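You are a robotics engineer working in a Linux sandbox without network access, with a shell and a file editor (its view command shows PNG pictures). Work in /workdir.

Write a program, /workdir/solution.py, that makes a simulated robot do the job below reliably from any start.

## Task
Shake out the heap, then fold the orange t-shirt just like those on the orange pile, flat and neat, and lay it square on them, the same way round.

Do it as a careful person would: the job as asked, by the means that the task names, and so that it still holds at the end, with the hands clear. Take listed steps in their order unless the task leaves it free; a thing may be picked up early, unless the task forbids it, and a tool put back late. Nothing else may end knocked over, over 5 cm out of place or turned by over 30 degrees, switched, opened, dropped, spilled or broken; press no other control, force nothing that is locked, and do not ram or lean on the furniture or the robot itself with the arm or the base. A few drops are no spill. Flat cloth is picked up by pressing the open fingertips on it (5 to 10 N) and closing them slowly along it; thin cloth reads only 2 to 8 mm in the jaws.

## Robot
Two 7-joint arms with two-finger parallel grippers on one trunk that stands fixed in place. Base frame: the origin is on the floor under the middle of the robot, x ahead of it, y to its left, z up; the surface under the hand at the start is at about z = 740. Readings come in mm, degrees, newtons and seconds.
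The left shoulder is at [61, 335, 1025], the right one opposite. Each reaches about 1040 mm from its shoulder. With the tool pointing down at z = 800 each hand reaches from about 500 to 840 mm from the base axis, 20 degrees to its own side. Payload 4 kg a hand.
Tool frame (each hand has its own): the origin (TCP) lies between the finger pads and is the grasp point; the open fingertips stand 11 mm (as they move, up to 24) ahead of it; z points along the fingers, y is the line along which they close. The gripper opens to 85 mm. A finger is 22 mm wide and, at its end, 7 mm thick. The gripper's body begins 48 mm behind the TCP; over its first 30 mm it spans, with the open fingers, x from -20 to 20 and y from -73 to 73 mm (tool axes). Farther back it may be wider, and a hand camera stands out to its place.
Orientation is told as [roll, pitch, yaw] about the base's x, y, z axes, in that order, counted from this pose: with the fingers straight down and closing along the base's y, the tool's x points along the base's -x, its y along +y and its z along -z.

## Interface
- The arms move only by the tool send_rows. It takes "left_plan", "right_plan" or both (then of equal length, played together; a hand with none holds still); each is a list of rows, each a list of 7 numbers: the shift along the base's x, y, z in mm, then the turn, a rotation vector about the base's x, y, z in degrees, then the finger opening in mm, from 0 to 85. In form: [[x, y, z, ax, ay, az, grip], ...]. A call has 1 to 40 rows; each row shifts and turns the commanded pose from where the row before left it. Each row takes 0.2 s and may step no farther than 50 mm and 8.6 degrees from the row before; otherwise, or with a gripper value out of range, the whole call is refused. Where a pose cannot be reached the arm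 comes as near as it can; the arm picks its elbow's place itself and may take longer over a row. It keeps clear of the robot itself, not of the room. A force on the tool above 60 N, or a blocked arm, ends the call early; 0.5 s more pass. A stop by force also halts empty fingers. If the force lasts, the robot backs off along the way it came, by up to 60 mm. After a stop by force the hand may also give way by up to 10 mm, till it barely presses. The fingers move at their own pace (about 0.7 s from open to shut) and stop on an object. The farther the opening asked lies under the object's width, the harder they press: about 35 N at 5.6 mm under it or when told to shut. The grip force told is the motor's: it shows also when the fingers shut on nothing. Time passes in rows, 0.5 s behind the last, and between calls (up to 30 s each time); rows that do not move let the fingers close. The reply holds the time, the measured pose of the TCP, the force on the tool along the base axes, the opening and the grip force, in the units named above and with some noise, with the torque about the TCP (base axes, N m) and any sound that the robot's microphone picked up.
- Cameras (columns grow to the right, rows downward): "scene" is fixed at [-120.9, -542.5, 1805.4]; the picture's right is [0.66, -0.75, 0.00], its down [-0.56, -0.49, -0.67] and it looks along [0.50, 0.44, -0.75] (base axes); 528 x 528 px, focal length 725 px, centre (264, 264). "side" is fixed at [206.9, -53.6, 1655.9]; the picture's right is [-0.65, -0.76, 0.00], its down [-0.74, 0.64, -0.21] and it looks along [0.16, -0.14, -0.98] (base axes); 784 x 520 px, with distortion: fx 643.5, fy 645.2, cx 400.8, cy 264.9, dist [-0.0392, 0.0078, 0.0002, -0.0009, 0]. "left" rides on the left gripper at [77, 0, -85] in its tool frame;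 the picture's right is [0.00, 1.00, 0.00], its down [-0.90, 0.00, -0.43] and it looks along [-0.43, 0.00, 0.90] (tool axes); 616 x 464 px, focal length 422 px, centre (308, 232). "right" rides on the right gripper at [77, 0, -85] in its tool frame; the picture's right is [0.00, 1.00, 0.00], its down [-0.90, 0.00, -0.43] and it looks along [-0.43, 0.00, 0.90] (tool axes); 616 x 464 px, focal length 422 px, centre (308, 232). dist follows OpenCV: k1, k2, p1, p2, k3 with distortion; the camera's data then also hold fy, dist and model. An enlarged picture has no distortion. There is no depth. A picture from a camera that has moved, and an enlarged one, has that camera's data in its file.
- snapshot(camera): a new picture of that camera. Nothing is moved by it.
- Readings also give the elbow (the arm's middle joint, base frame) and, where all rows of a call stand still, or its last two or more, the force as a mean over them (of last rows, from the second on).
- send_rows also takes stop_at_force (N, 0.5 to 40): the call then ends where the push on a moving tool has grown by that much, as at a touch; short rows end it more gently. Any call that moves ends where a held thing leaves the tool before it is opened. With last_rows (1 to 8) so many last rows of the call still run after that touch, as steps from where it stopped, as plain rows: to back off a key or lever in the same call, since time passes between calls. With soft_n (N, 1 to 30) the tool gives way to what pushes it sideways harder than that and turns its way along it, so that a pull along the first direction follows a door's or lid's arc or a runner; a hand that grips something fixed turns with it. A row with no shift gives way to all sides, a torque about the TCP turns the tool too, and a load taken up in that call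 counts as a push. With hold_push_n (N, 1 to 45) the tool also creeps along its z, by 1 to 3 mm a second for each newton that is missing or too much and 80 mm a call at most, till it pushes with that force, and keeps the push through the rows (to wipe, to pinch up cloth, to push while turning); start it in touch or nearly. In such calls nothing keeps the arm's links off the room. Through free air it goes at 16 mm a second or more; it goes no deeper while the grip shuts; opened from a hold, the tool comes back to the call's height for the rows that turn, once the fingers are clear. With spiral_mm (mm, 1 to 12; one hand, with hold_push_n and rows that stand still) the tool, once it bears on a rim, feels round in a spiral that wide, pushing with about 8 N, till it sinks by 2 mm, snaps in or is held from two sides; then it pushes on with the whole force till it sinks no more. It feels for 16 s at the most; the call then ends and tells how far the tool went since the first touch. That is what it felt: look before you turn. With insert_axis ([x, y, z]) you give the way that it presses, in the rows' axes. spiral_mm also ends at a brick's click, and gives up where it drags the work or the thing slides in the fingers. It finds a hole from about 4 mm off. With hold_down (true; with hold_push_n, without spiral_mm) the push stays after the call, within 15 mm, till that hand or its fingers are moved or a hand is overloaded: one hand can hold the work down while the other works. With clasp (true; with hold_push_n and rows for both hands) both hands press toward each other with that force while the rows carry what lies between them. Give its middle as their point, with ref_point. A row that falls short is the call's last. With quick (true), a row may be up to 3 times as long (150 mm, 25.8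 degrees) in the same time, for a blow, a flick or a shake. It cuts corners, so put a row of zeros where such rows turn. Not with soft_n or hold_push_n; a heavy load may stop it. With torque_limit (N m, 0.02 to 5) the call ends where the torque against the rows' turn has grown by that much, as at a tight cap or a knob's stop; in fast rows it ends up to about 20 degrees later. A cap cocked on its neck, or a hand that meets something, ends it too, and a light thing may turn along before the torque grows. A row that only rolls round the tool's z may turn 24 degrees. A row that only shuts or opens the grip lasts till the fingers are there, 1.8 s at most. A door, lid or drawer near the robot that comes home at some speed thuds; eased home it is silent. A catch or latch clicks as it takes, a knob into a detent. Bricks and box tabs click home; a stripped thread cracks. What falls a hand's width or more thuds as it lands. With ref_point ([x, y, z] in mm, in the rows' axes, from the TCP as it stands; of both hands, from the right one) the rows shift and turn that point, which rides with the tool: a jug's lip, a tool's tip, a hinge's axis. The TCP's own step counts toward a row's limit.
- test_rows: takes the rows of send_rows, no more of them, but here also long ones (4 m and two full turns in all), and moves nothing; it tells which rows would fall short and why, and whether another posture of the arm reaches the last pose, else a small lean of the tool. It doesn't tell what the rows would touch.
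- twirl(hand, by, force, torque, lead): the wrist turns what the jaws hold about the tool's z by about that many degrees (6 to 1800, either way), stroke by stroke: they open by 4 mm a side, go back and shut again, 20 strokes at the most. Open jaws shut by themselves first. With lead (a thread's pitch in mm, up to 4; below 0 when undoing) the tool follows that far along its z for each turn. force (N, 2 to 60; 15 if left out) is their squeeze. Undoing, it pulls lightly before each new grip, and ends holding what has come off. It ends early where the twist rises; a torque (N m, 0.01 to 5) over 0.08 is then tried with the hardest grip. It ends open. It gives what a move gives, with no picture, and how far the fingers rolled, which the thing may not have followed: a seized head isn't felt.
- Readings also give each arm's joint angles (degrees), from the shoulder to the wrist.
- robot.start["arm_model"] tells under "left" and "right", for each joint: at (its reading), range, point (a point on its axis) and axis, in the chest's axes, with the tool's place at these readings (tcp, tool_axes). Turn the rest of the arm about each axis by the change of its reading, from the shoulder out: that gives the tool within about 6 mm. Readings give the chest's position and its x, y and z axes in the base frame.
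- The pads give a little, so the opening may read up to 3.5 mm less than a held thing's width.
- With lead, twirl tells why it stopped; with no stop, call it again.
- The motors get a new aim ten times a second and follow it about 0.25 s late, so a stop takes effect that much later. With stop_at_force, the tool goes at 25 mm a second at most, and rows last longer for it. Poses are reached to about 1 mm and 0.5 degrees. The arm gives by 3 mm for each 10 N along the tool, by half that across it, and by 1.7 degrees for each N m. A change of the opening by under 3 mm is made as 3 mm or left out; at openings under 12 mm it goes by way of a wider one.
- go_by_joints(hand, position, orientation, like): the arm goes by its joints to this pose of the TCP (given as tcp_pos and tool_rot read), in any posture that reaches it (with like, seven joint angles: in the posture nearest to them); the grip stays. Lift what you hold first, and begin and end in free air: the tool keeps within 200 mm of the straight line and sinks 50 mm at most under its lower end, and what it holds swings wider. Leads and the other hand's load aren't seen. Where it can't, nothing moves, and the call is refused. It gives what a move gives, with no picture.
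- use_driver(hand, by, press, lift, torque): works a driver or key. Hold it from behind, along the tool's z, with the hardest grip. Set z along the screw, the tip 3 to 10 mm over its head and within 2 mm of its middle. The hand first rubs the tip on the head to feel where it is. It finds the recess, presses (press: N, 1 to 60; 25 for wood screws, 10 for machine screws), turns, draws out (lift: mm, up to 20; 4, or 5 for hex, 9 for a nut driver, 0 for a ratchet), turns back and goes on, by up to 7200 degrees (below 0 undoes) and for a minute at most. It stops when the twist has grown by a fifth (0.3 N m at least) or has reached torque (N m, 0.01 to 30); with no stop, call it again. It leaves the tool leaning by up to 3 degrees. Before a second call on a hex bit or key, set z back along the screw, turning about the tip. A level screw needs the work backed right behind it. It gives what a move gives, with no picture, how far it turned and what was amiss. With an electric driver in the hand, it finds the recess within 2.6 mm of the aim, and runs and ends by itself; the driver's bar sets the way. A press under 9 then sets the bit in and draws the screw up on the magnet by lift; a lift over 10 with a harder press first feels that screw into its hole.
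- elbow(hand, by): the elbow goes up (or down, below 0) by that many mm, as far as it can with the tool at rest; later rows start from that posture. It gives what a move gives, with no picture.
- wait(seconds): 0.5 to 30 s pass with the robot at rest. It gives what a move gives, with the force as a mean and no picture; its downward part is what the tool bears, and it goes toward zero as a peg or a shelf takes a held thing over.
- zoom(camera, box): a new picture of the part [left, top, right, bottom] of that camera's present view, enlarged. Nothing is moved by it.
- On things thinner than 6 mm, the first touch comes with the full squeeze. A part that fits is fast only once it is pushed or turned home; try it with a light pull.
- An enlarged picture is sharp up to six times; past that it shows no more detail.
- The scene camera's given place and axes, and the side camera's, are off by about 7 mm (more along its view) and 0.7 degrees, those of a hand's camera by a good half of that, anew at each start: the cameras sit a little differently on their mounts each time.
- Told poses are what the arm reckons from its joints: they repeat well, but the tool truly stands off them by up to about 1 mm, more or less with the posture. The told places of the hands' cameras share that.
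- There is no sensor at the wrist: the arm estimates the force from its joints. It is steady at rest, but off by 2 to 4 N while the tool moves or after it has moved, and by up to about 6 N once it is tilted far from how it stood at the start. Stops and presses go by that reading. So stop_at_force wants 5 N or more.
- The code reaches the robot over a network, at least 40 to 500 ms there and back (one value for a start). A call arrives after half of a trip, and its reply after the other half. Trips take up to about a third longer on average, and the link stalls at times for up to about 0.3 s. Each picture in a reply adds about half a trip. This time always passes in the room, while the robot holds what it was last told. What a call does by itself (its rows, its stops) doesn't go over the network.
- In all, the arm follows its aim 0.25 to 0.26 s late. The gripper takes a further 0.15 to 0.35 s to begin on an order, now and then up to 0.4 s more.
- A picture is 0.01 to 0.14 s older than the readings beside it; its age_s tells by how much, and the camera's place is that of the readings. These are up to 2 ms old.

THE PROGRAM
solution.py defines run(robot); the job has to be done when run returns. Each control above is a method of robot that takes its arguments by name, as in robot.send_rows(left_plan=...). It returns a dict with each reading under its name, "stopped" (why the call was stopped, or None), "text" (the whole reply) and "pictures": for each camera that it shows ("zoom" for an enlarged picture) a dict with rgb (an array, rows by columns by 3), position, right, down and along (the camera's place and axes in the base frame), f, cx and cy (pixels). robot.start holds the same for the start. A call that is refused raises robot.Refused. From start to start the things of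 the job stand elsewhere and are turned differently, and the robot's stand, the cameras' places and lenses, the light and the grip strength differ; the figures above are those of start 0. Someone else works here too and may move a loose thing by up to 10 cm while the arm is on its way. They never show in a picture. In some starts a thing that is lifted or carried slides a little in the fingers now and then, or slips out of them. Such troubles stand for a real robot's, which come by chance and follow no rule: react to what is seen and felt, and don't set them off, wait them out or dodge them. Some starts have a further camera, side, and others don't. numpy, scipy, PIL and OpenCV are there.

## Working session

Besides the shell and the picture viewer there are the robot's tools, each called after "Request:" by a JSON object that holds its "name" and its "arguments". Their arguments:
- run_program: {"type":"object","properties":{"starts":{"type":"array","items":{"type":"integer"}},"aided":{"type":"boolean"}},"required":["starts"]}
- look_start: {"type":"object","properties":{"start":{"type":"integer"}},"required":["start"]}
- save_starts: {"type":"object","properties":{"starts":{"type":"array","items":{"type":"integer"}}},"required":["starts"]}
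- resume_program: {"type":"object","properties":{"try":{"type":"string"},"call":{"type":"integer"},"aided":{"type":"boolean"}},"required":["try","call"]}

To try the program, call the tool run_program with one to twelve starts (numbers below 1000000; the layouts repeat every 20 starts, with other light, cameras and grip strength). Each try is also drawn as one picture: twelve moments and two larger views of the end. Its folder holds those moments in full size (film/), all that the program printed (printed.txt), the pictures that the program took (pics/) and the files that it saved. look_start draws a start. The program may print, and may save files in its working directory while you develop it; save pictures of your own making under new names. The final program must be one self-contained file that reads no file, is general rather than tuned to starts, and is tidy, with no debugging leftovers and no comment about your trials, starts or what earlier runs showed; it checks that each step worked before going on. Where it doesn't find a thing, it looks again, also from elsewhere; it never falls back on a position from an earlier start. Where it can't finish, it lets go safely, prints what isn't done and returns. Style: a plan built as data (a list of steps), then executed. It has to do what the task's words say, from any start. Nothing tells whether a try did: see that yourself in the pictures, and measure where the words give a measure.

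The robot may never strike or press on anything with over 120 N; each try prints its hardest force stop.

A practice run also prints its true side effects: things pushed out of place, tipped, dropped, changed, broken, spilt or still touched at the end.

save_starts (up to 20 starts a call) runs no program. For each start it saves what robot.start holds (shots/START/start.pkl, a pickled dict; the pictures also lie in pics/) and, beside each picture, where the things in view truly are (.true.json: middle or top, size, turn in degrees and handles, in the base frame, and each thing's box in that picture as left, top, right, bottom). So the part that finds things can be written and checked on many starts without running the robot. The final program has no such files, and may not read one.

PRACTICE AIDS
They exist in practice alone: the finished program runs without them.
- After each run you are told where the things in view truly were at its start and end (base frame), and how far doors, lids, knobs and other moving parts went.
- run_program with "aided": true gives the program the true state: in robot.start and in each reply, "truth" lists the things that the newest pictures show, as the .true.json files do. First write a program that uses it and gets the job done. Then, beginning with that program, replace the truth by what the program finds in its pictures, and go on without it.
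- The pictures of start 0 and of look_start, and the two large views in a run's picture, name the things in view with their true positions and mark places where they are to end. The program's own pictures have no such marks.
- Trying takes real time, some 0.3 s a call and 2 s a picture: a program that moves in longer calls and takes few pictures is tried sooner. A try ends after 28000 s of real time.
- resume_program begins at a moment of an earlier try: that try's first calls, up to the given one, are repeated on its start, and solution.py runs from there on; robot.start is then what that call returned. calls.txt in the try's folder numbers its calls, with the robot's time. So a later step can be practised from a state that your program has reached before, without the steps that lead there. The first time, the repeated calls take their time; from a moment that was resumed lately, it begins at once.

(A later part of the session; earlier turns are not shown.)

```bash
cd /workdir && sed -n 420,820p solution.py
```

```text
        self.robot = robot
        self.now = robot.start
        self.grip = {h: 85.0 for h in HANDS}
        self.sight_error = {h: np.zeros(2) for h in HANDS}      # how far each camera misplaces what lies below it

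    def position(self, hand):
        return np.array(self.now[hand + "_tcp_pos"], float)

    def axes(self, hand):
        return orientation(*self.now[hand + "_tool_rot"])

    def opening(self, hand):
        return self.now[hand + "_grip_width"]

    def holds(self, hand):
        return self.grip[hand] == 0 and self.opening(hand) > 0.8

    def spot(self, hand):
        axes = self.axes(hand)
        tip = self.position(hand) + TIP * axes[:, 2]
        x, y, z, w = Rotation.from_matrix(axes @ DOWN).as_quat()
        yaw = SIDE[hand] * 150 + wrap(np.degrees(2 * np.arctan2(z, w)) - SIDE[hand] * 150)
        return Spot(tip[:2], tip[2], yaw)

    def send(self, plans, may_stop=False, **options):
        self.now = self.robot.send_rows(**{h + "_plan": rows for h, rows in plans.items()}, **options)
        if self.now["stopped"] and not may_stop:
            raise Setback(self.now["stopped"].split(";")[0])

    def move(self, poses, step=45.0, **options):
        """Go through a list of {hand: (TCP, axes)}; the hands keep pace with each other."""
        at = {h: (self.position(h), self.axes(h)) for h in poses[0]}
        plans = {h: [] for h in at}
        for goal in poses:
            legs = {h: np.r_[goal[h][0] - at[h][0],
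                             Rotation.from_matrix(goal[h][1] @ at[h][1].T).as_rotvec(degrees=True)] for h in at}
            count = int(np.ceil(max(max(np.linalg.norm(d[:3]) / step, np.linalg.norm(d[3:]) / 8, 0.1)
                                    for d in legs.values())))
            for h, leg in legs.items():
                plans[h] += [[*map(float, leg / count), self.grip[h]]] * count
            at = goal
        for first in range(0, len(next(iter(plans.values()))), 40):
            self.send({h: rows[first:first + 40] for h, rows in plans.items()}, **options)
        return max(gap(self.position(h), at[h][0]) for h in at)

    def travel(self, way, step=45.0, within=25.0):
        """Take the fingertips through a list of {hand: Spot}, leaning as the arms need."""
        at = {h: self.spot(h) for h in way[0]}
        poses = []
        for goal in way:
            legs = {h: (np.r_[at[h].point, at[h][1:]], np.r_[goal[h].point, goal[h][1:]]) for h in at}
            count = int(np.ceil(max(max(gap(a[:3], b[:3]) / (2.95 * step), abs(a[3] - b[3]) / 31, 0.1)
                                    for a, b in legs.values())))
            for share in np.arange(1, count + 1) / count:
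                between = {h: a + (b - a) * share for h, (a, b) in legs.items()}
                poses.append({h: pose_for(h, Spot(p[:2], *p[2:])) for h, p in between.items()})
            at = goal
        if self.move(poses, step) > within:
            raise Setback("a hand fell short of its aim")

    def raised(self, hands, by):
        return {h: self.spot(h)._replace(z=self.spot(h).z + by) for h in hands}

    def set_grip(self, hands, width):
        self.grip.update({h: float(width) for h in hands})
        self.send({h: [[0, 0, 0, 0, 0, 0, float(width)]] for h in hands})

    @staticmethod
    def home_spot(hand):
        return Spot(np.array([400.0, SIDE[hand] * 500.0]), 1000.0, SIDE[hand] * HOME_YAW)

    def unwind(self, hand):
        """Go home by the joints if the arm has drifted into an awkward posture."""
        bends = np.array(self.now[hand + "_joint angles"]) - HOME_JOINTS
        position, axes = pose_for(hand, self.home_spot(hand))
        if np.abs(bends).max() < 45 and gap(self.position(hand), position) < 20:
            return
        turn = Rotation.from_matrix(axes @ DOWN).as_euler("xyz", degrees=True)
        try:
            self.now = self.robot.go_by_joints(hand=hand, position=position.tolist(),
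                                               orientation=turn.tolist(), like=HOME_JOINTS)
        except self.robot.Refused:
            pass

    def go_home(self, hands=HANDS):
        self.grip.update({h: 85.0 for h in hands})
        above = {h: self.spot(h)._replace(z=max(self.spot(h).z, 900)) for h in hands}
        self.travel([above, {h: self.home_spot(h) for h in hands}], within=np.inf)
        for hand in hands:
            self.unwind(hand)

    def sink(self, hands, by):
        """Go straight down until the fingertips touch."""
        self.move([{h: (self.position(h) - [0, 0, by], self.axes(h)) for h in hands}], 5,
                  may_stop=True, stop_at_force=6)

    def close_on(self, pinches, width, push, floor, approach):
        """Come down by a list of (shift to the own side, height, lean), press, and shut along the cloth."""
        self.grip.update({h: width for h in pinches})
        run_up = {h: p.sweep * (width / 2 - 2) for h, p in pinches.items()}
        self.travel([{h: Spot(p.point + run_up[h] + [0, SIDE[h] * shift], floor + height, p.yaw, aside, p.pitch)
                      for h, p in pinches.items()} for shift, height, aside in approach + [(0, 26, 0)]], within=8)
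        self.sink(pinches, 37)
        plans = {}
        for hand in pinches:
            low_finger = round(abs(self.axes(hand)[2, 1]) * width / 2)
            follow = -np.r_[run_up[hand], low_finger] / 3
            plans[hand] = ([[0, 0, 0, 0, 0, 0, width]] * 7
                           + [[*map(float, follow), 0, 0, 0, width * left / 3] for left in (2, 1, 0)]
                           + [[0] * 7] * 3)
        self.grip.update({h: 0.0 for h in pinches})
        self.send(plans, may_stop=True, hold_push_n=push)
        if self.now["stopped"]:
            self.set_grip(pinches, 0)

    def pinch(self, pinches, width=32.0, push=7.0, floor=TABLE_Z, aside=0.0):
        """Pinch up cloth; a hand that gets none tries again, a little to either side."""
        self.close_on(pinches, width, push, floor, [(40, 150, aside), (16, 70, 0.4 * aside)])
        for nudge in (7, -7):
            empty = {h: p._replace(point=p.point + nudge * toward(p.yaw + 90))
                     for h, p in pinches.items() if not self.holds(h)}
            if empty:
                self.set_grip(empty, 16)
                self.travel([self.raised(empty, 35)])
                self.close_on(empty, width, 10.0, floor, [(0, 50, 0)])
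        if not all(self.holds(h) for h in pinches):
            self.let_go(pinches)
            raise Setback("the fingers shut on nothing")

    def let_go(self, hands, width=30.0, stroke=(0, 0)):
        """Open and draw back; with a level stroke, the fingers brush the pinched edge down as they open."""
        self.set_grip(hands, 16 if np.any(stroke) else width)
        self.grip.update({h: float(width) for h in hands})
        self.move([{h: (self.position(h) - back * self.axes(h)[:, 2] + [*stroke, lift], self.axes(h))
                    for h in hands} for back, lift in ((0, 4), (45, 10), (45, 80))], 15)

    def check_hold(self, hands):
        if not all(self.holds(h) for h in hands):
            raise Setback("the shirt slipped out of the fingers")

    def shake(self, hands, across, times=2):
        """Quick strokes up and down, then to and fro along a level direction."""
        bob, sway = np.array([0, 0, 110.0]), np.r_[across, 0] * 70
        strokes = [-bob, bob] * times + [sway, -2 * sway, 2 * sway, -sway] + [0 * bob] * 3
        self.send({h: [[*map(float, s), 0, 0, 0, 0] for s in strokes] for h in hands}, quick=True)
        self.check_hold(hands)

    def span(self):
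        return gap(self.spot("left").point, self.spot("right").point)

    def pull_taut(self, longest):
        """Part the hands step by step until the cloth between them begins to pull."""
        apart = unit(self.position("left") - self.position("right"))
        pulls = []
        while self.span() < longest:
            self.send({h: [[*map(float, apart * SIDE[h] * 6), 0, 0, 0, 0]] for h in HANDS})
            self.check_hold(HANDS)
            pulls.append(np.subtract(self.now["right_force"], self.now["left_force"]) @ apart / 2)
            slack = np.clip(np.median(pulls[:3]), -1.0, 0.8)
            if pulls[-1] > slack + 2.8 or (len(pulls) > 1 and np.mean(pulls[-2:]) > slack + 1.7):
                break
        return self.span()

    def look_down(self, hand, point, yaw=180):
        """Pictures from straight above a point, with the fingers open and shut so that they hide nothing."""
        goal = np.r_[point + 34 * toward(yaw), LOOK_Z[hand]]
        self.grip[hand] = 85.0
        start = self.spot(hand)
        self.travel([{hand: Spot((start.point + goal[:2]) / 2, max(start.z, goal[2] - 120), SIDE[hand] * 150)}],
                    within=np.inf)
        self.move([{hand: (goal, orientation(0, 25, yaw))}])
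        pictures = [self.robot.snapshot(camera=hand)["pictures"][hand]]
        self.set_grip([hand], 0)
        pictures.append(self.robot.snapshot(camera=hand)["pictures"][hand])
        error = np.r_[turning(yaw - 180) @ self.sight_error[hand], 0]
        return [{**p, "position": p["position"] - error} for p in pictures]

# ---------------------------------------------------------------- the job

X = np.array([1.0, 0.0])
WORK_X = 495.0
SHAKE_Z = 1260.0
LAID_TO_X = 705.0                           # where the held edge ends after a shake
SHOULDER_HOLD = 142.0                       # from the nape to the points that it is laid flat from
# The hands' way over the table's edge: how far inside it, how high, and how far the far hand leans aside.
LAY_WAY = [(-45, 1190), (-45, 1105), (60, 1070), (250, 905, 22), (400, 830, 12), (470, 805), (468, 753), (490, 750)]

HEM_FOLD = 94.0                             # from the middle line to each side fold, at the hem
SLEEVE_FOLD = {-1: 86.0, 1: 94.0}           # and at the far and the near sleeve
# By how far out a sleeve is taken: how far past its mirror image it is laid, and how far toward the hem.
SLEEVE_LAY = np.array([(180, 4, 14), (197, 11, 24), (240, 0, 28)])
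SHOULDER_SPAN = 140.0                       # between the hands when they fold the shirt in half
SHOULDER_PITCH = {"left": 20.0, "right": 0.0}       # keeps the left wrist out of the right arm's way
SPLAY = 18.0                                # the slope of the shoulders
SHORT_OF_HEM = 13.0                         # where the hands end that fold
SKEW = 2.0                                  # of that fold; the halves swing back by as much when they hang
FOLDED_SIZE = np.array([210.0, 238.0])      # width and length of the folded shirt before it is carried
PRINT_TO_COLLAR = 123.0                     # from the upper edge of the print
PRINT_TO_FOLD = 118.0

PILE_SIZE = np.array([208.0, 232.0])
PILE_TOP = TABLE_Z + 40
NECKLINE = (47.0, 63.0)                     # radii of the collar's band
NECK_ON_PILE = np.array([0.0, 110.0])       # their centre, from the middle of the pile
CARRY_SPAN = 160.0                          # between the hands on the fold
CARRY_PITCH = {"left": 30.0, "right": 0.0}  # the left hand takes it leaning as it must to reach the pile
# The hands' way up: how far the collar is drawn along, and how far behind and above it they are,
# in shares of the length that hangs; then their way over the pile's far edge, in the same shares.
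LIFT_WAY = [(10, 0.98, 0.12), (50, 0.8, 0.5), (150, 0.35, 0.95), (220, 0, 1.25)]
DRAW_WAY = [(-0.06, 0.86), (0.14, 0.83), (0.45, 0.64), (0.74, 0.32), (0.88, 0.1), (0.98, 0.04)]
# Where the stacked shirt is patted: u, v, the turn of the finger pair from the pile's axis, and its opening.
PATS = [(-82, 55, 0, 60), (82, 55, 0, 60), (82, -55, 0, 60), (-82, -55, 0, 60),
        (0, 88, 90, 85), (0, 35, 90, 85), (0, -75, 90, 85), (-35, -98, 90, 40), (35, -98, 90, 40)]

Pile = namedtuple("Pile", "frame size patch")


def box_of(patch):
    """Frame and size of the smallest rectangle round a patch; the axis is along one side."""
    centre, size, turn = cv2.minAreaRect(patch.hull.astype(np.float32))
    return Frame(np.array(centre), toward(turn + 90)), np.array(size)


def print_place(patch, frame):
    """The u of the print's middle, the v of its upper edge, and its turn, in a frame."""
    points = patch.printed[np.linalg.norm(patch.printed - np.median(patch.printed, axis=0), axis=1) < 100]
    u, v = frame.local(points)
    turn = cv2.minAreaRect(np.column_stack([u, v]).astype(np.float32))[2]
    return np.percentile(u, [1, 99]).mean(), np.percentile(v, 99), (turn + 45) % 90 - 45


def shadows_in(view, widest):
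    """By what share each place is darker than the cloth on both sides of it."""
    red = cv2.GaussianBlur(view[..., 0], (0, 0), 1.2) + 1
    return 1 - red / cv2.morphologyEx(red, cv2.MORPH_CLOSE, disc(widest))


def neckline_in(view, frame):
    """The centre of the two half circles that border the collar's band, in a frame, and how plainly they show."""
    lines = cv2.GaussianBlur(np.minimum(shadows_in(view, 9), 0.06), (0, 0), 2)
    arcs = np.array([radius * toward(heading(frame.axis) + angle)
                     for radius in NECKLINE for angle in range(105, 256, 3)])
    places = np.mgrid[-60:61:2, 70:135:2].reshape(2, -1).T
    points = frame.world(places[:, :1], places[:, 1:])[:, None] + arcs
    darkness = look_up(lines, MAP_CORNER, points[..., 0], points[..., 1]).mean(axis=1)
    return places[darkness.argmax()], darkness.max() / np.median(darkness)


def creased_area(view, patch, neck):
    """How much of the plain cloth between collar and fold lies in narrow shadows; the frame starts at the neck."""
    plain = (patch.distance < -12) & ~morph(morph(cloth_in(view)[1], cv2.MORPH_CLOSE, 25), cv2.MORPH_DILATE, 15)
    u, v = neck.local(np.dstack([MAP_X, MAP_Y]))
    chest = (np.hypot(u, v) > NECKLINE[1] + 14) & (np.abs(u) < 80) & (v > -175) & (v < -35)
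    return ((shadows_in(view, 15) > 0.1) & plain & chest).sum()


def pair_at(centre, turn, span, z, yaws):
    """Both hands a span apart; at turn 0 the left one is on the left."""
    return {h: Spot(np.asarray(centre) + SIDE[h] * toward(turn + 90) * span / 2, z, yaw + turn)
            for h, yaw in zip(HANDS, yaws)}


def hands_for(points):
    """Two points in the order left, right, and the turn of that pair; the arms do not cross."""
    def turn_of(pair):
        return wrap(heading(pair[0] - pair[1]) - 90)

    def reach(pair):
        return max(gap(p, shoulder_of(h)[:2]) for h, p in zip(HANDS, pair)) + 8 * max(abs(turn_of(pair)) - 90, 0)

    left, right = min((points, points[::-1]), key=reach)
    return left, right, turn_of((left, right))


def yaws_for(*turns):
    """Hand yaws, counted from the pair's turn, that keep the wrists in range through these turns."""
    def fitting(own):
        return 90 if min(own) > -50 else 270 if max(own) < 30 else HOME_YAW

    return fitting(turns), -fitting(np.negative(turns))


class Job:
    def __init__(self, robot):
        self.arms = Arms(robot)
        self.random = np.random.default_rng(1)
        self.table_left = None      # y of the table's free edge
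        self.pile = None
        self.shirt = None           # the shirt as last seen
        self.frame = None           # its frame while it is being folded
        self.missed = []            # holds that have failed since the shirt was last moved
        self.used = []              # where the last holds lie, and how often in a row each was used
        self.thin_spreads = 0       # how often in a row both hands have left it twisted
        self.lays = 0               # how often it has been laid out from its shoulders

    @property
    def middle(self):
        """The middle of the free part of the table."""
        return np.array([WORK_X, self.table_left - 300])

    # ------------------------------------------------------------ looking

    def cloth_seen(self, pictures, z):
        on_table = (MAP_Y < self.table_left + 6) & (MAP_X > 185) & (MAP_X < 848)
        masks = [cloth_in(top_view(p, z) * on_table[..., None]) for p in pictures]
        return np.any([m[0] for m in masks], axis=0), np.any([m[1] for m in masks], axis=0)

    def find_table(self):
        """Find the table's free edge, on the left."""
        for y in (-20, 180):
            pictures = self.arms.look_down("left", np.array([WORK_X, y]))
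            view = top_view(pictures[0], TABLE_Z)[(MAP_X[:, 0] > 420) & (MAP_X[:, 0] < 800)]
            green = (view[..., 1] > 1.12 * view[..., 0] + 2).mean(axis=0) > 0.35
            seen = (view.max(axis=2) > 0).mean(axis=0) > 0.9
            if green.any() and MAP_Y[0, green].max() < MAP_Y[0, seen].max() - 20:
                self.table_left = float(MAP_Y[0, green].max())
                return self.arms.go_home(["left"])
        raise Setback("the table's edge is not in view")

    def pile_in(self, pictures):
        """The pile is the orange rectangle with a print on it; its collar lies away from the print."""
        for patch in patches(*self.cloth_seen(pictures, PILE_TOP - 8)):
            frame, size = box_of(patch)
            if np.abs(np.sort(size) - PILE_SIZE).max() > 30 or patch.area < 0.85 * size.prod():
                continue
            if len(patch.printed) < 500:
                continue
            to_collar = frame.origin - patch.printed.mean(axis=0)
            quarter = round(wrap(heading(to_collar) - heading(frame.axis)) / 90)
            axis = toward(heading(frame.axis) + 90 * quarter)
            return Pile(Frame(frame.origin, axis), size[::-1] if quarter % 2 else size, patch)
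        return None

    def find_pile(self):
        """Find the pile from high up, then measure it from straight above."""
        places = [np.array([x, self.table_left - inside]) for x, inside in ((450, 740), (560, 640), (380, 820))]
        if self.pile:
            places.insert(0, self.pile.frame.origin)
        for place in places:
            rough = self.pile_in(self.arms.look_down("right", place))
            if rough and gap(rough.frame.origin, place) > 25:
                rough = self.pile_in(self.arms.look_down("right", rough.frame.origin)) or rough
            if rough:
                self.pile = rough
                break
        self.arms.go_home(["right"])
        if not rough:
            raise Setback("the pile is not in view")

    def look(self, z=TABLE_Z + 6):
        """Find the shirt on the free part of the table."""
        for shift in (40, -120):
            pictures = self.arms.look_down("left", self.middle + [0, shift])
            cloth, printed = self.cloth_seen(pictures, z)
            found = patches(cloth & (self.pile.patch.distance > 28), printed, 8000)
            if found:
                self.shirt = found[0]
                self.arms.grip["left"] = 85.0
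                self.arms.travel([{"left": Spot(self.middle + [-60, 250], 1020, 130)}], within=np.inf)
                return self.shirt
        self.arms.go_home(["left"])
        raise Setback("the shirt is not in view")

    def calibrate(self, hand, point, z):
        """Find a camera's error from two views of the same cloth, with the hand turned between them."""
        centres = []
        for yaw in (SIDE[hand] * 90, 180):
            found = patches(*self.cloth_seen(self.arms.look_down(hand, point, yaw), z))
            centres += sorted((p.centre for p in found), key=lambda centre: gap(centre, point))[:1]
        self.arms.go_home([hand])
        if len(centres) < 2 or gap(*centres) > 28:
            raise Setback("two views of the same cloth do not agree")
        self.arms.sight_error[hand] += np.linalg.solve(np.eye(2) - turning(SIDE[hand] * 90 - 180),
                                                       centres[1] - centres[0])

    def survey(self):
        """Find the table's edge, the pile and the heap, and set both hand cameras right."""
        for hand in HANDS:
            self.arms.unwind(hand)
        self.find_table()
        self.find_pile()
        self.calibrate("right", self.pile.frame.origin, PILE_TOP)
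        self.look(TABLE_Z + 25)
        self.calibrate("left", np.minimum(self.shirt.centre, [440, np.inf]), TABLE_Z + 25)

    def fetch(self):
        """Take the shirt off the pile, by a part that lies beside it or else by its top."""
        pile = self.pile
        cloth, printed = self.cloth_seen(self.arms.look_down("right", pile.frame.origin), TABLE_Z + 20)
        beside = patches(cloth & (pile.patch.distance > 35), printed, 3000)
        if beside:
            point, floor = beside[0].points[np.argmin(beside[0].distance[beside[0].mask])], TABLE_Z
        else:
            point, floor = pile.frame.world(*self.random.uniform(-55, 55, 2)), PILE_TOP
        self.arms.go_home()
        self.arms.pinch({"right": Pinch(point, -HOME_YAW)}, 44, floor=floor)
        self.used = [(end, 1) for end in self.trail("right")]
        self.arms.go_home()

    def find_shirt(self):
        """See the shirt on the free part of the table; fetch it there if it lies on the pile."""
```

```bash
cd /workdir && sed -n 820,1219p solution.py
```

```text
        """See the shirt on the free part of the table; fetch it there if it lies on the pile."""
        try:
            if self.pile.patch.outside(*self.look(TABLE_Z + 20).outline.T).min() > 32:
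                return
        except Setback:
            pass
        self.fetch()
        self.look(TABLE_Z + 20)

    # ------------------------------------------------------------ shaking out

    def trail(self, hand):
        """Shake the shirt from one hand and lay it out in a line, its lowest point first."""
        yaw = SIDE[hand] * HOME_YAW
        start = self.middle + [-165, -SIDE[hand] * 205]
        end = self.middle + [200, SIDE[hand] * 180]
        over = self.middle - [60, 0]
        self.arms.travel([self.arms.raised([hand], 70), {hand: Spot(over, 1150, yaw)}, {hand: Spot(over, 1360, yaw)}])
        self.arms.shake([hand], X)
        self.arms.travel([{hand: Spot(start, 1350, yaw)}, {hand: Spot(end, TABLE_Z + 25, yaw)}])
        self.arms.let_go([hand], 50)
        return [end]

    def hang_from(self, corner):
        """Lift the shirt by one corner and shake it."""
        near_left = gap(corner, shoulder_of("left")[:2]) < 790
        hand = "left" if near_left else "right"
        if hand == "right":
            self.arms.go_home(["left"])
        inward = self.shirt.inward(corner)
        self.arms.pinch({hand: Pinch(corner + 20 * inward, yaw_closing_along(hand, left_of(inward)))}, 40)
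        return self.trail(hand)

    def spread_from(self, corners, turn):
        """Shake the shirt out between both hands and draw it over the table, away from the robot."""
        left, right = (c + 22 * self.shirt.inward(c) for c in corners)
        yaws, span = yaws_for(turn, 0), 0.94 * gap(left, right)
        self.arms.pinch({"left": Pinch(left, yaws[0] + turn), "right": Pinch(right, yaws[1] + turn)}, 40)

        def at(x, z):
            return pair_at([x, self.middle[1] - 10], 0, span, z, yaws)

        halfway = pair_at((left + right) / 4 + self.middle / 2, turn / 2, span, 950, yaws)
        self.arms.travel([self.arms.raised(HANDS, 70), halfway, at(450, 1100), at(430, SHAKE_Z)])
        self.arms.shake(HANDS, X, 1)
        span = 0.965 * self.arms.pull_taut(570)
        self.arms.travel([at(430, SHAKE_Z)])
        self.arms.shake(HANDS, X)
        hang = np.interp(span, [400, 490], [430, 310])
        self.arms.travel([at(x, TABLE_Z + 20 + hang * share) for x, share in
                          ((300, 1.12), (290, 1), (400, 0.84), (520, 0.56), (640, 0.18), (LAID_TO_X, 0))])
        self.arms.check_hold(HANDS)
        self.arms.let_go(HANDS, 45)
        return [spot.point for spot in at(LAID_TO_X, TABLE_Z).values()]

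    def worth(self, corner):
        """Sharp corners that are easy to reach and have not just failed make good holds."""
        x, y = corner
        awkward = max(x - 755, 250 - x, y - self.table_left + 15, 0)
        failed = sum(gap(corner, point) < 50 for point in self.missed)
        return -500 * self.shirt.bluntness(corner) - 4 * awkward - 200 * failed + self.random.normal(0, 10)

    def uses(self, corner):
        return max((count for point, count in self.used if gap(corner, point) < 70), default=0)

    def next_holds(self):
        """Opposite corners where the pattern shows them; else what hung lowest, with a corner far from it."""
        shirt, lie = self.shirt, Lie(self.shirt)
        corners = shirt.corners(14)
        pairs = [(-70 * (self.uses(a) ** 2 + self.uses(b) ** 2), a, b)
                 for i, a in enumerate(corners) for b in corners[:i]]
        for side in (1, -1):
            diagonal = [(side * HEM_CORNER[0], HEM_CORNER[1]), (-side * CUFF_TOP[0], CUFF_TOP[1])]
            if lie.error < 10.5 and all(lie.is_bare(*p) for p in diagonal):
                a, b = (shirt.nearest_edge(lie.place(*p)) for p in diagonal)
                pairs.append((60 - 300 * min(self.uses(a), self.uses(b)), a, b))
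        # Of a shirt laid out lengthwise, one diagonal keeps the yoke's upper face up; the other turns it over.
        keep_face = (len(shirt.printed) < 200) == (self.lays % 4 != 3)

        def merit(pair):
            bonus, a, b = pair
            if len(self.used) == 2:
                bonus += 1.2 * (LAID_TO_X - min(a[0], b[0]))
            if self.lays and not self.used:
                turn = hands_for([a, b])[2]
                bonus += 100 * ((turn > 0) == keep_face) - 4 * abs(abs(turn) - 51)
            return bonus + gap(a, b) + self.worth(a) + self.worth(b) - 300 * (gap(a, b) < 290)

        return max(pairs, key=merit)[1:]

    def shake_out(self):
        """Lift and shake the shirt by the best holds that show."""
        *holds, turn = hands_for(self.next_holds())
        after_spread = len(self.used) == 2
        self.thin_spreads = self.thin_spreads + 1 if after_spread and self.shirt.area < 80000 else 0
        one_handed = gap(*holds) < 290 or self.thin_spreads > 2
        if one_handed:
            holds = [max(holds, key=lambda p: self.worth(p) + (-p[0] if after_spread else gap(p, self.shirt.centre)))]
        counts = [self.uses(p) + 1 for p in holds]
        self.missed += holds
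        ends = self.hang_from(holds[0]) if one_handed else self.spread_from(holds, turn)
        self.used, self.missed = list(zip(ends, counts)), []
        self.arms.go_home()
        self.look()

    def shoulders_show(self):
        if not Lie(self.shirt).shoulders_free():
            return "the shoulders do not lie free yet"

    # ------------------------------------------------------------ laying flat

    def shoulder_holds(self):
        """Two points just inside the shoulders, the way to the collar, and whether the print faces up."""
        shirt = self.shirt
        place = Lie(shirt).place
        ends = [place(side * SHOULDER[0], SHOULDER[1]) for side in (1, -1)]
        up = left_of(unit(ends[0] - ends[1]))
        up *= np.sign(up @ (place(0, 450) - place(0, 400)))
        yoke = Profile(shirt, Frame((ends[0] + ends[1]) / 2, up))
        middle = yoke.collar()
        nape = yoke.frame.world(middle, yoke.end(1, middle))
        off = np.abs(np.linalg.norm(shirt.outline - nape, axis=1) - SHOULDER_HOLD) + np.maximum(-60 - yoke.v, 0)
        edges = [shirt.outline[np.argmin(off + 999 * (side * (yoke.u - middle) < 0))] for side in (1, -1)]
        chest = np.linalg.norm(shirt.printed - place(*CHEST), axis=1) < 85
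        return [p + 18 * shirt.inward(p, 25) for p in edges], up, chest.sum() > 40

    def lay_flat(self):
        """Hang the shirt from its shoulders, and draw it over the table's edge, front down."""
        holds, up, print_up = self.shoulder_holds()
        left, right, turn = hands_for(holds)
        front = -up if print_up else up
        end_turn = -90 if front @ toward(turn) > 0 else 90
        yaws, span = yaws_for(turn, 0, end_turn), max(gap(left, right), 275)
        self.arms.pinch({"left": Pinch(left, yaws[0] + turn), "right": Pinch(right, yaws[1] + turn)}, 30)
        self.used, self.lays = [], self.lays + 1

        def at(inside, z, aside=0, x=WORK_X, turn=end_turn):
            pair = pair_at([x, self.table_left - inside], turn, span, z, yaws)
            return {**pair, "right": pair["right"]._replace(aside=aside * (turn > 0))}

        halfway = pair_at((left + right) / 4 + self.middle / 2, turn / 2, span, 950, yaws)
        self.arms.travel([self.arms.raised(HANDS, 70), halfway,
                          at(240, 1100, x=450, turn=0), at(220, SHAKE_Z, x=430, turn=0)])
        self.arms.shake(HANDS, X)
        self.arms.travel([at(110, 1220, x=430, turn=end_turn * 0.6), at(20, 1215, x=450)]
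                         + [at(*stage) for stage in LAY_WAY], 48)
        self.arms.check_hold(HANDS)
        self.arms.let_go(HANDS, 28)
        self.arms.go_home()
        self.look()

    def lies_flat(self):
        """The shirt has to lie spread, front down, with hem, collar, sides and sleeves all showing."""
        self.frame, error = flat_frame(self.shirt)
        shape = Profile(self.shirt, self.frame)
        if error > 7.5:
            return "it does not lie spread"
        if len(self.shirt.printed) > 200:
            return "the print faces up"
        if abs(wrap(heading(self.frame.axis) + 90)) > 20:
            return "it lies askew"
        hem = [shape.end(-1, u) for u in range(-110, 111, 22)]
        top = [shape.end(1, side * 52, 12) for side in (1, -1)]
        tips = [shape.peak(side * u) for side in (1, -1) for u in (48, 52, 56)]
        if not (np.ptp(hem) < 22 and min(top) - np.median(hem) > 452 and max(tips) > 6):
            return "the hem or the collar is turned under"
        if min(shape.side(1, v) + shape.side(-1, v) for v in range(20, 400, 20)) < 320:
            return "a side is turned under"
        for side in (1, -1):
            if max(shape.side(side, v) for v in range(270, 400, 10)) < 195:
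                return "a sleeve is hidden"

    # ------------------------------------------------------------ folding

    def fold_over(self, pinches, goals, onward, arch, width=32.0, aside=0.0):
        """Pinch, carry in an arch to the goals, and brush the edge down, onward."""
        self.arms.pinch(pinches, width, aside=aside)

        def on_arch(hand, angle):
            pinch, goal = pinches[hand], goals[hand]
            done, rise = angle / np.pi, arch * gap(goal.point, pinch.point) * np.sin(angle)
            return Spot(pinch.point + (goal.point - pinch.point) * (1 - np.cos(angle)) / 2,
                        np.interp(done, [0, 1], [TABLE_Z + 4, goal.z]) + rise,
                        np.interp(done, [0, 1], [pinch.yaw, goal.yaw]), aside * np.sin(angle) * (hand == "right"),
                        pinch.pitch)

        self.arms.travel([{h: on_arch(h, angle) for h in HANDS} for angle in np.linspace(0, np.pi, 7)[1:]], 25)
        self.arms.check_hold(HANDS)
        self.arms.let_go(HANDS, 28, 32 * onward)
        self.arms.go_home()

    def fold_side(self, side):
        """Fold one side with its sleeve onto the back."""
        frame, shape = self.frame, Profile(self.shirt, self.frame)
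        outward = -left_of(frame.axis) * side
        hem_v = shape.end(-1, side * 125) + 25
        hem_u = shape.side(side, hem_v) - 24
        edge, inward = shape.along_outline(frame.world(side * SHOULDER[0], SHOULDER[1]), 120, side)
        on_sleeve = edge + 22 * inward
        sleeve_u, sleeve_v = np.abs(frame.local(on_sleeve))
        slack, drop = (np.interp(sleeve_u, SLEEVE_LAY[:, 0], SLEEVE_LAY[:, k]) for k in (1, 2))
        pinches = {"left": Pinch(frame.world(side * hem_u, hem_v), yaw_closing_along("left", outward), outward),
                   "right": Pinch(on_sleeve, yaw_closing_along("right", outward), outward)}
        goals = {"left": Spot(frame.world(side * (2 * HEM_FOLD - hem_u), hem_v),
                              TABLE_Z + 16, pinches["left"].yaw),
                 "right": Spot(frame.world(side * (2 * SLEEVE_FOLD[side] - sleeve_u - slack), sleeve_v - drop),
                               TABLE_Z + (18 if side < 0 else 27), pinches["right"].yaw)}
        self.fold_over(pinches, goals, -outward, 0.3)
        self.look(TABLE_Z + 8)

    def side_is_straight(self, side):
        shape = Profile(self.shirt, self.frame)
        reach = np.array([shape.side(side, v) for v in range(25, 430, 15)])
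        if reach.max() > HEM_FOLD + 18 or reach.min() < HEM_FOLD - 25:
            return "the fold is not straight"

    def square_frame(self, first, last):
        """Set the frame midway between the two long edges, as they run from v = first to last."""
        shape = Profile(self.shirt, self.frame)
        along = np.arange(first, last, 10.0)
        slope, offset = np.polyfit(along, [(shape.side(1, v) - shape.side(-1, v)) / 2 for v in along], 1)
        origin = self.frame.world(offset, 0)
        self.frame = Frame(origin, unit(self.frame.world(offset + slope, 1) - origin))
        return Profile(self.shirt, self.frame)

    def collar_pinches(self):
        """Pinches on the two shoulders of the folded shirt, square to their slope; the left hand takes the nearer."""
        shape, pinches = Profile(self.shirt, self.frame), {}
        for hand in HANDS:
            side = SIDE[hand] * np.sign(self.frame.axis[1])
            u, outward = -side * SHOULDER_SPAN / 2, toward(heading(self.frame.axis) + side * SPLAY)
            pinches[hand] = Pinch(self.frame.world(u, shape.end(1, u) - 36),
                                  yaw_closing_along(hand, outward, 180), outward, SHOULDER_PITCH[hand])
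        return pinches

    def fold_in_half(self):
        """Fold the collar's end over onto the hem."""
        shape = self.square_frame(30, 420)
        hem = np.mean([shape.end(-1, u) for u in range(-80, 81, 10)])
        pinches = self.collar_pinches()
        held_at = np.mean([self.frame.local(pinch.point)[1] for pinch in pinches.values()])
        crease = Frame(self.frame.world(0, (hem + SHORT_OF_HEM + held_at) / 2), turning(-SKEW) @ self.frame.axis)
        goals = {}
        for hand, pinch in pinches.items():
            u, v = crease.local(pinch.point)
            goals[hand] = Spot(crease.world(u, -v), TABLE_Z + 30, pinch.yaw + 2 * (SIDE[hand] * SPLAY - SKEW))
        self.fold_over(pinches, goals, -self.frame.axis, 0.27, 46, 12)
        self.look(TABLE_Z + 15)
        self.frame = Frame(self.shirt.centre, -self.frame.axis)
        self.square_frame(-90, 70)

    def is_neat(self):
        """The folded shirt has to be of the pile's size, with its print straight on top."""
        shape = Profile(self.shirt, self.frame)
        size = np.array([np.ptp(shape.u), np.ptp(shape.v)])
        if np.abs(size - FOLDED_SIZE).max() > 18 or self.shirt.area < 0.84 * size.prod():
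            return "the folded shirt measures %.0f by %.0f" % tuple(size)
        if len(self.shirt.printed) < 1500:
            return "the print does not show"
        middle, top, turn = print_place(self.shirt, self.frame)
        if abs(middle - 10) > 17 or abs(turn + SKEW / 2) > 6.5:
            return "the upper half lies askew"
        if abs(top - shape.v.min() - PRINT_TO_FOLD) > 11:
            return "the fold is not in the middle"

    # ------------------------------------------------------------ stacking

    def stack(self):
        """Carry the shirt by its fold, and draw it over the pile's far edge onto the pile."""
        self.find_pile()
        shape, pile, turn = Profile(self.shirt, self.frame), self.pile.frame, heading(self.frame.axis)
        across = {h: -SIDE[h] * CARRY_SPAN / 2 for h in HANDS}
        folds = {h: shape.end(-1, across[h]) for h in HANDS}
        pinches = {h: Pinch(self.frame.world(across[h], folds[h] + 28),
                            yaw_closing_along(h, self.frame.axis, 180), -self.frame.axis, CARRY_PITCH[h])
                   for h in HANDS}
        self.arms.pinch(pinches, 45, 8, aside=12)
        collar = max(shape.v.max(), print_place(self.shirt, self.frame)[1] + PRINT_TO_COLLAR)
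        hang = {h: collar - folds[h] - 28 for h in HANDS}

        def held(place, facing, floor, out, up, aside=(0, 0)):
            """The hands, these shares of the shirt's length behind and above a place."""
            frame = Frame(place, toward(facing))
            return {h: Spot(frame.world(across[h], -out * hang[h]), floor + 14 + up * hang[h],
                            pinches[h].yaw + facing - turn, lean, CARRY_PITCH[h]) for h, lean in zip(HANDS, aside)}

        facing, half = heading(pile.axis), (collar - np.mean(list(folds.values()))) / 2
        end = pile.world(0, half - 6)
        lift = [held(self.frame.world(0, collar - drawn), turn, TABLE_Z, out, up, (0, 8))
                for drawn, out, up in LIFT_WAY]
        carry = [held(self.middle - [0, 50], facing, PILE_TOP, 0, 1.15), held(end, facing, PILE_TOP, -0.06, 1.1)]
        self.arms.travel(lift + carry, 32)
        self.arms.travel([held(end, facing, PILE_TOP, out, up, (15 * out, 0)) for out, up in DRAW_WAY], 22)
        self.arms.check_hold(HANDS)
        self.arms.let_go(HANDS, 45, -18 * pile.axis)
        self.arms.go_home()

    def pat(self):
        """Press down the folds that have sprung up while the shirt hung."""
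        pile = self.pile.frame
        for u, v, turn, width in PATS:
            yaw = yaw_closing_along("right", toward(heading(pile.axis) + turn), 135)
            self.arms.grip["right"] = float(width)
            self.arms.travel([self.arms.raised(["right"], 60), {"right": Spot(pile.world(u, v), PILE_TOP + 60, yaw)}])
            self.arms.sink(["right"], 68)
        self.arms.go_home(["right"])

    def lies_on_pile(self, slack=6):
        """Collar and print tell where the shirt lies on the pile; the outline, whether anything sticks out."""
        pile = self.pile.frame
        pictures = self.arms.look_down("right", pile.origin)
        self.arms.go_home(["right"])
        found = patches(*self.cloth_seen(pictures, PILE_TOP + 18))
        if not found or found[0].area < 0.94 * self.pile.patch.area:
            return "the pile has not grown"
        view = top_view(pictures[0], PILE_TOP + 18)
        neck, plainness = neckline_in(view, pile)
        if plainness < 1.6 or len(found[0].printed) < 0.7 * len(self.shirt.printed):
            return "the collar or the print does not show"
        middle, _, turn = print_place(found[0], pile)
        if max(np.abs(neck - NECK_ON_PILE).max() - 18, abs(middle) - 23, 2 * abs(turn) - 14) > slack:
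            return "it does not lie square on the pile"
        shape = Profile(found[0], pile)
        if max(np.abs(shape.u).max() - 123, np.abs(shape.v).max() - 136, np.ptp(shape.u) - 236,
               shape.v.max() - neck[1] - 32) > slack:
            return "it sticks out"
        if not slack and creased_area(view, found[0], Frame(pile.world(*neck), pile.axis)) > 160:
            return "it is creased"

    def is_finished(self):
        return self.lies_on_pile(slack=0)

    # ------------------------------------------------------------ after a setback

    def put_down(self):
        """Lay whatever is held on the free part of the table, and take the hands away."""
        arms = self.arms
        holding = [h for h in HANDS if arms.holds(h)]
        if len(holding) == 2:
            low = {h: arms.spot(h)._replace(z=float(np.clip(arms.spot(h).z - 60, 900, 1100))) for h in HANDS}
            shift = self.middle - (low["left"].point + low["right"].point) / 2
            arms.travel([low] + [{h: Spot(spot.point + shift, z, spot.yaw) for h, spot in low.items()}
                                 for z in (1000, TABLE_Z + 60)], 30, np.inf)
            arms.let_go(HANDS, 50)
        elif holding:
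            hand, other = holding[0], HANDS[holding[0] == "left"]
            arms.grip[other] = 85.0
            arms.travel([arms.raised(HANDS, 50),
                         {hand: Spot(self.middle, 1150, SIDE[hand] * HOME_YAW), other: arms.home_spot(other)}],
                        within=np.inf)
            self.trail(hand)
        arms.go_home()

    def recover(self):
        for _ in range(3):
            try:
                self.put_down()
                return
            except (Setback, self.arms.robot.Refused) as trouble:
                print("  while recovering:", trouble)


# ---------------------------------------------------------------- the plan

# A check tells what is amiss, or nothing. A step that fails its check goes back to its fallback;
# one that breaks off goes back to finding the shirt. Each may fail only so often.
Step = namedtuple("Step", "name action check fallback tries args", defaults=((),))

PLAN = [
    Step("survey", Job.survey, None, "survey", 4),
    Step("find the shirt", Job.find_shirt, None, "find the shirt", 10),
    Step("shake out", Job.shake_out, Job.shoulders_show, "shake out", 70),
    Step("lay flat", Job.lay_flat, Job.lies_flat, "shake out", 24),
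    Step("fold far side", Job.fold_side, Job.side_is_straight, "shake out", 8, (-1,)),
    Step("fold near side", Job.fold_side, Job.side_is_straight, "shake out", 8, (1,)),
    Step("fold in half", Job.fold_in_half, Job.is_neat, "shake out", 8),
    Step("stack", Job.stack, Job.lies_on_pile, "find the shirt", 6),
    Step("pat flat", Job.pat, Job.is_finished, "find the shirt", 6),
]


def run(robot):
    job = Job(robot)
    names = [step.name for step in PLAN]
    failures = Counter()
    index = 0
    while index < len(PLAN):
        step = PLAN[index]
        try:
            step.action(job, *step.args)
            amiss, back = step.check and step.check(job, *step.args), names.index(step.fallback)
        except (Setback, robot.Refused, ValueError, IndexError) as trouble:
            amiss, back = str(trouble), min(index, names.index("find the shirt"))
            job.recover()
        print(f"{step.name}: {amiss or 'done'}")
        failures[step.name] += bool(amiss)
        if failures[step.name] >= step.tries:
            print("Not done:", ", ".join(names[index:]))
            return
        index = back if amiss else index + 1
```

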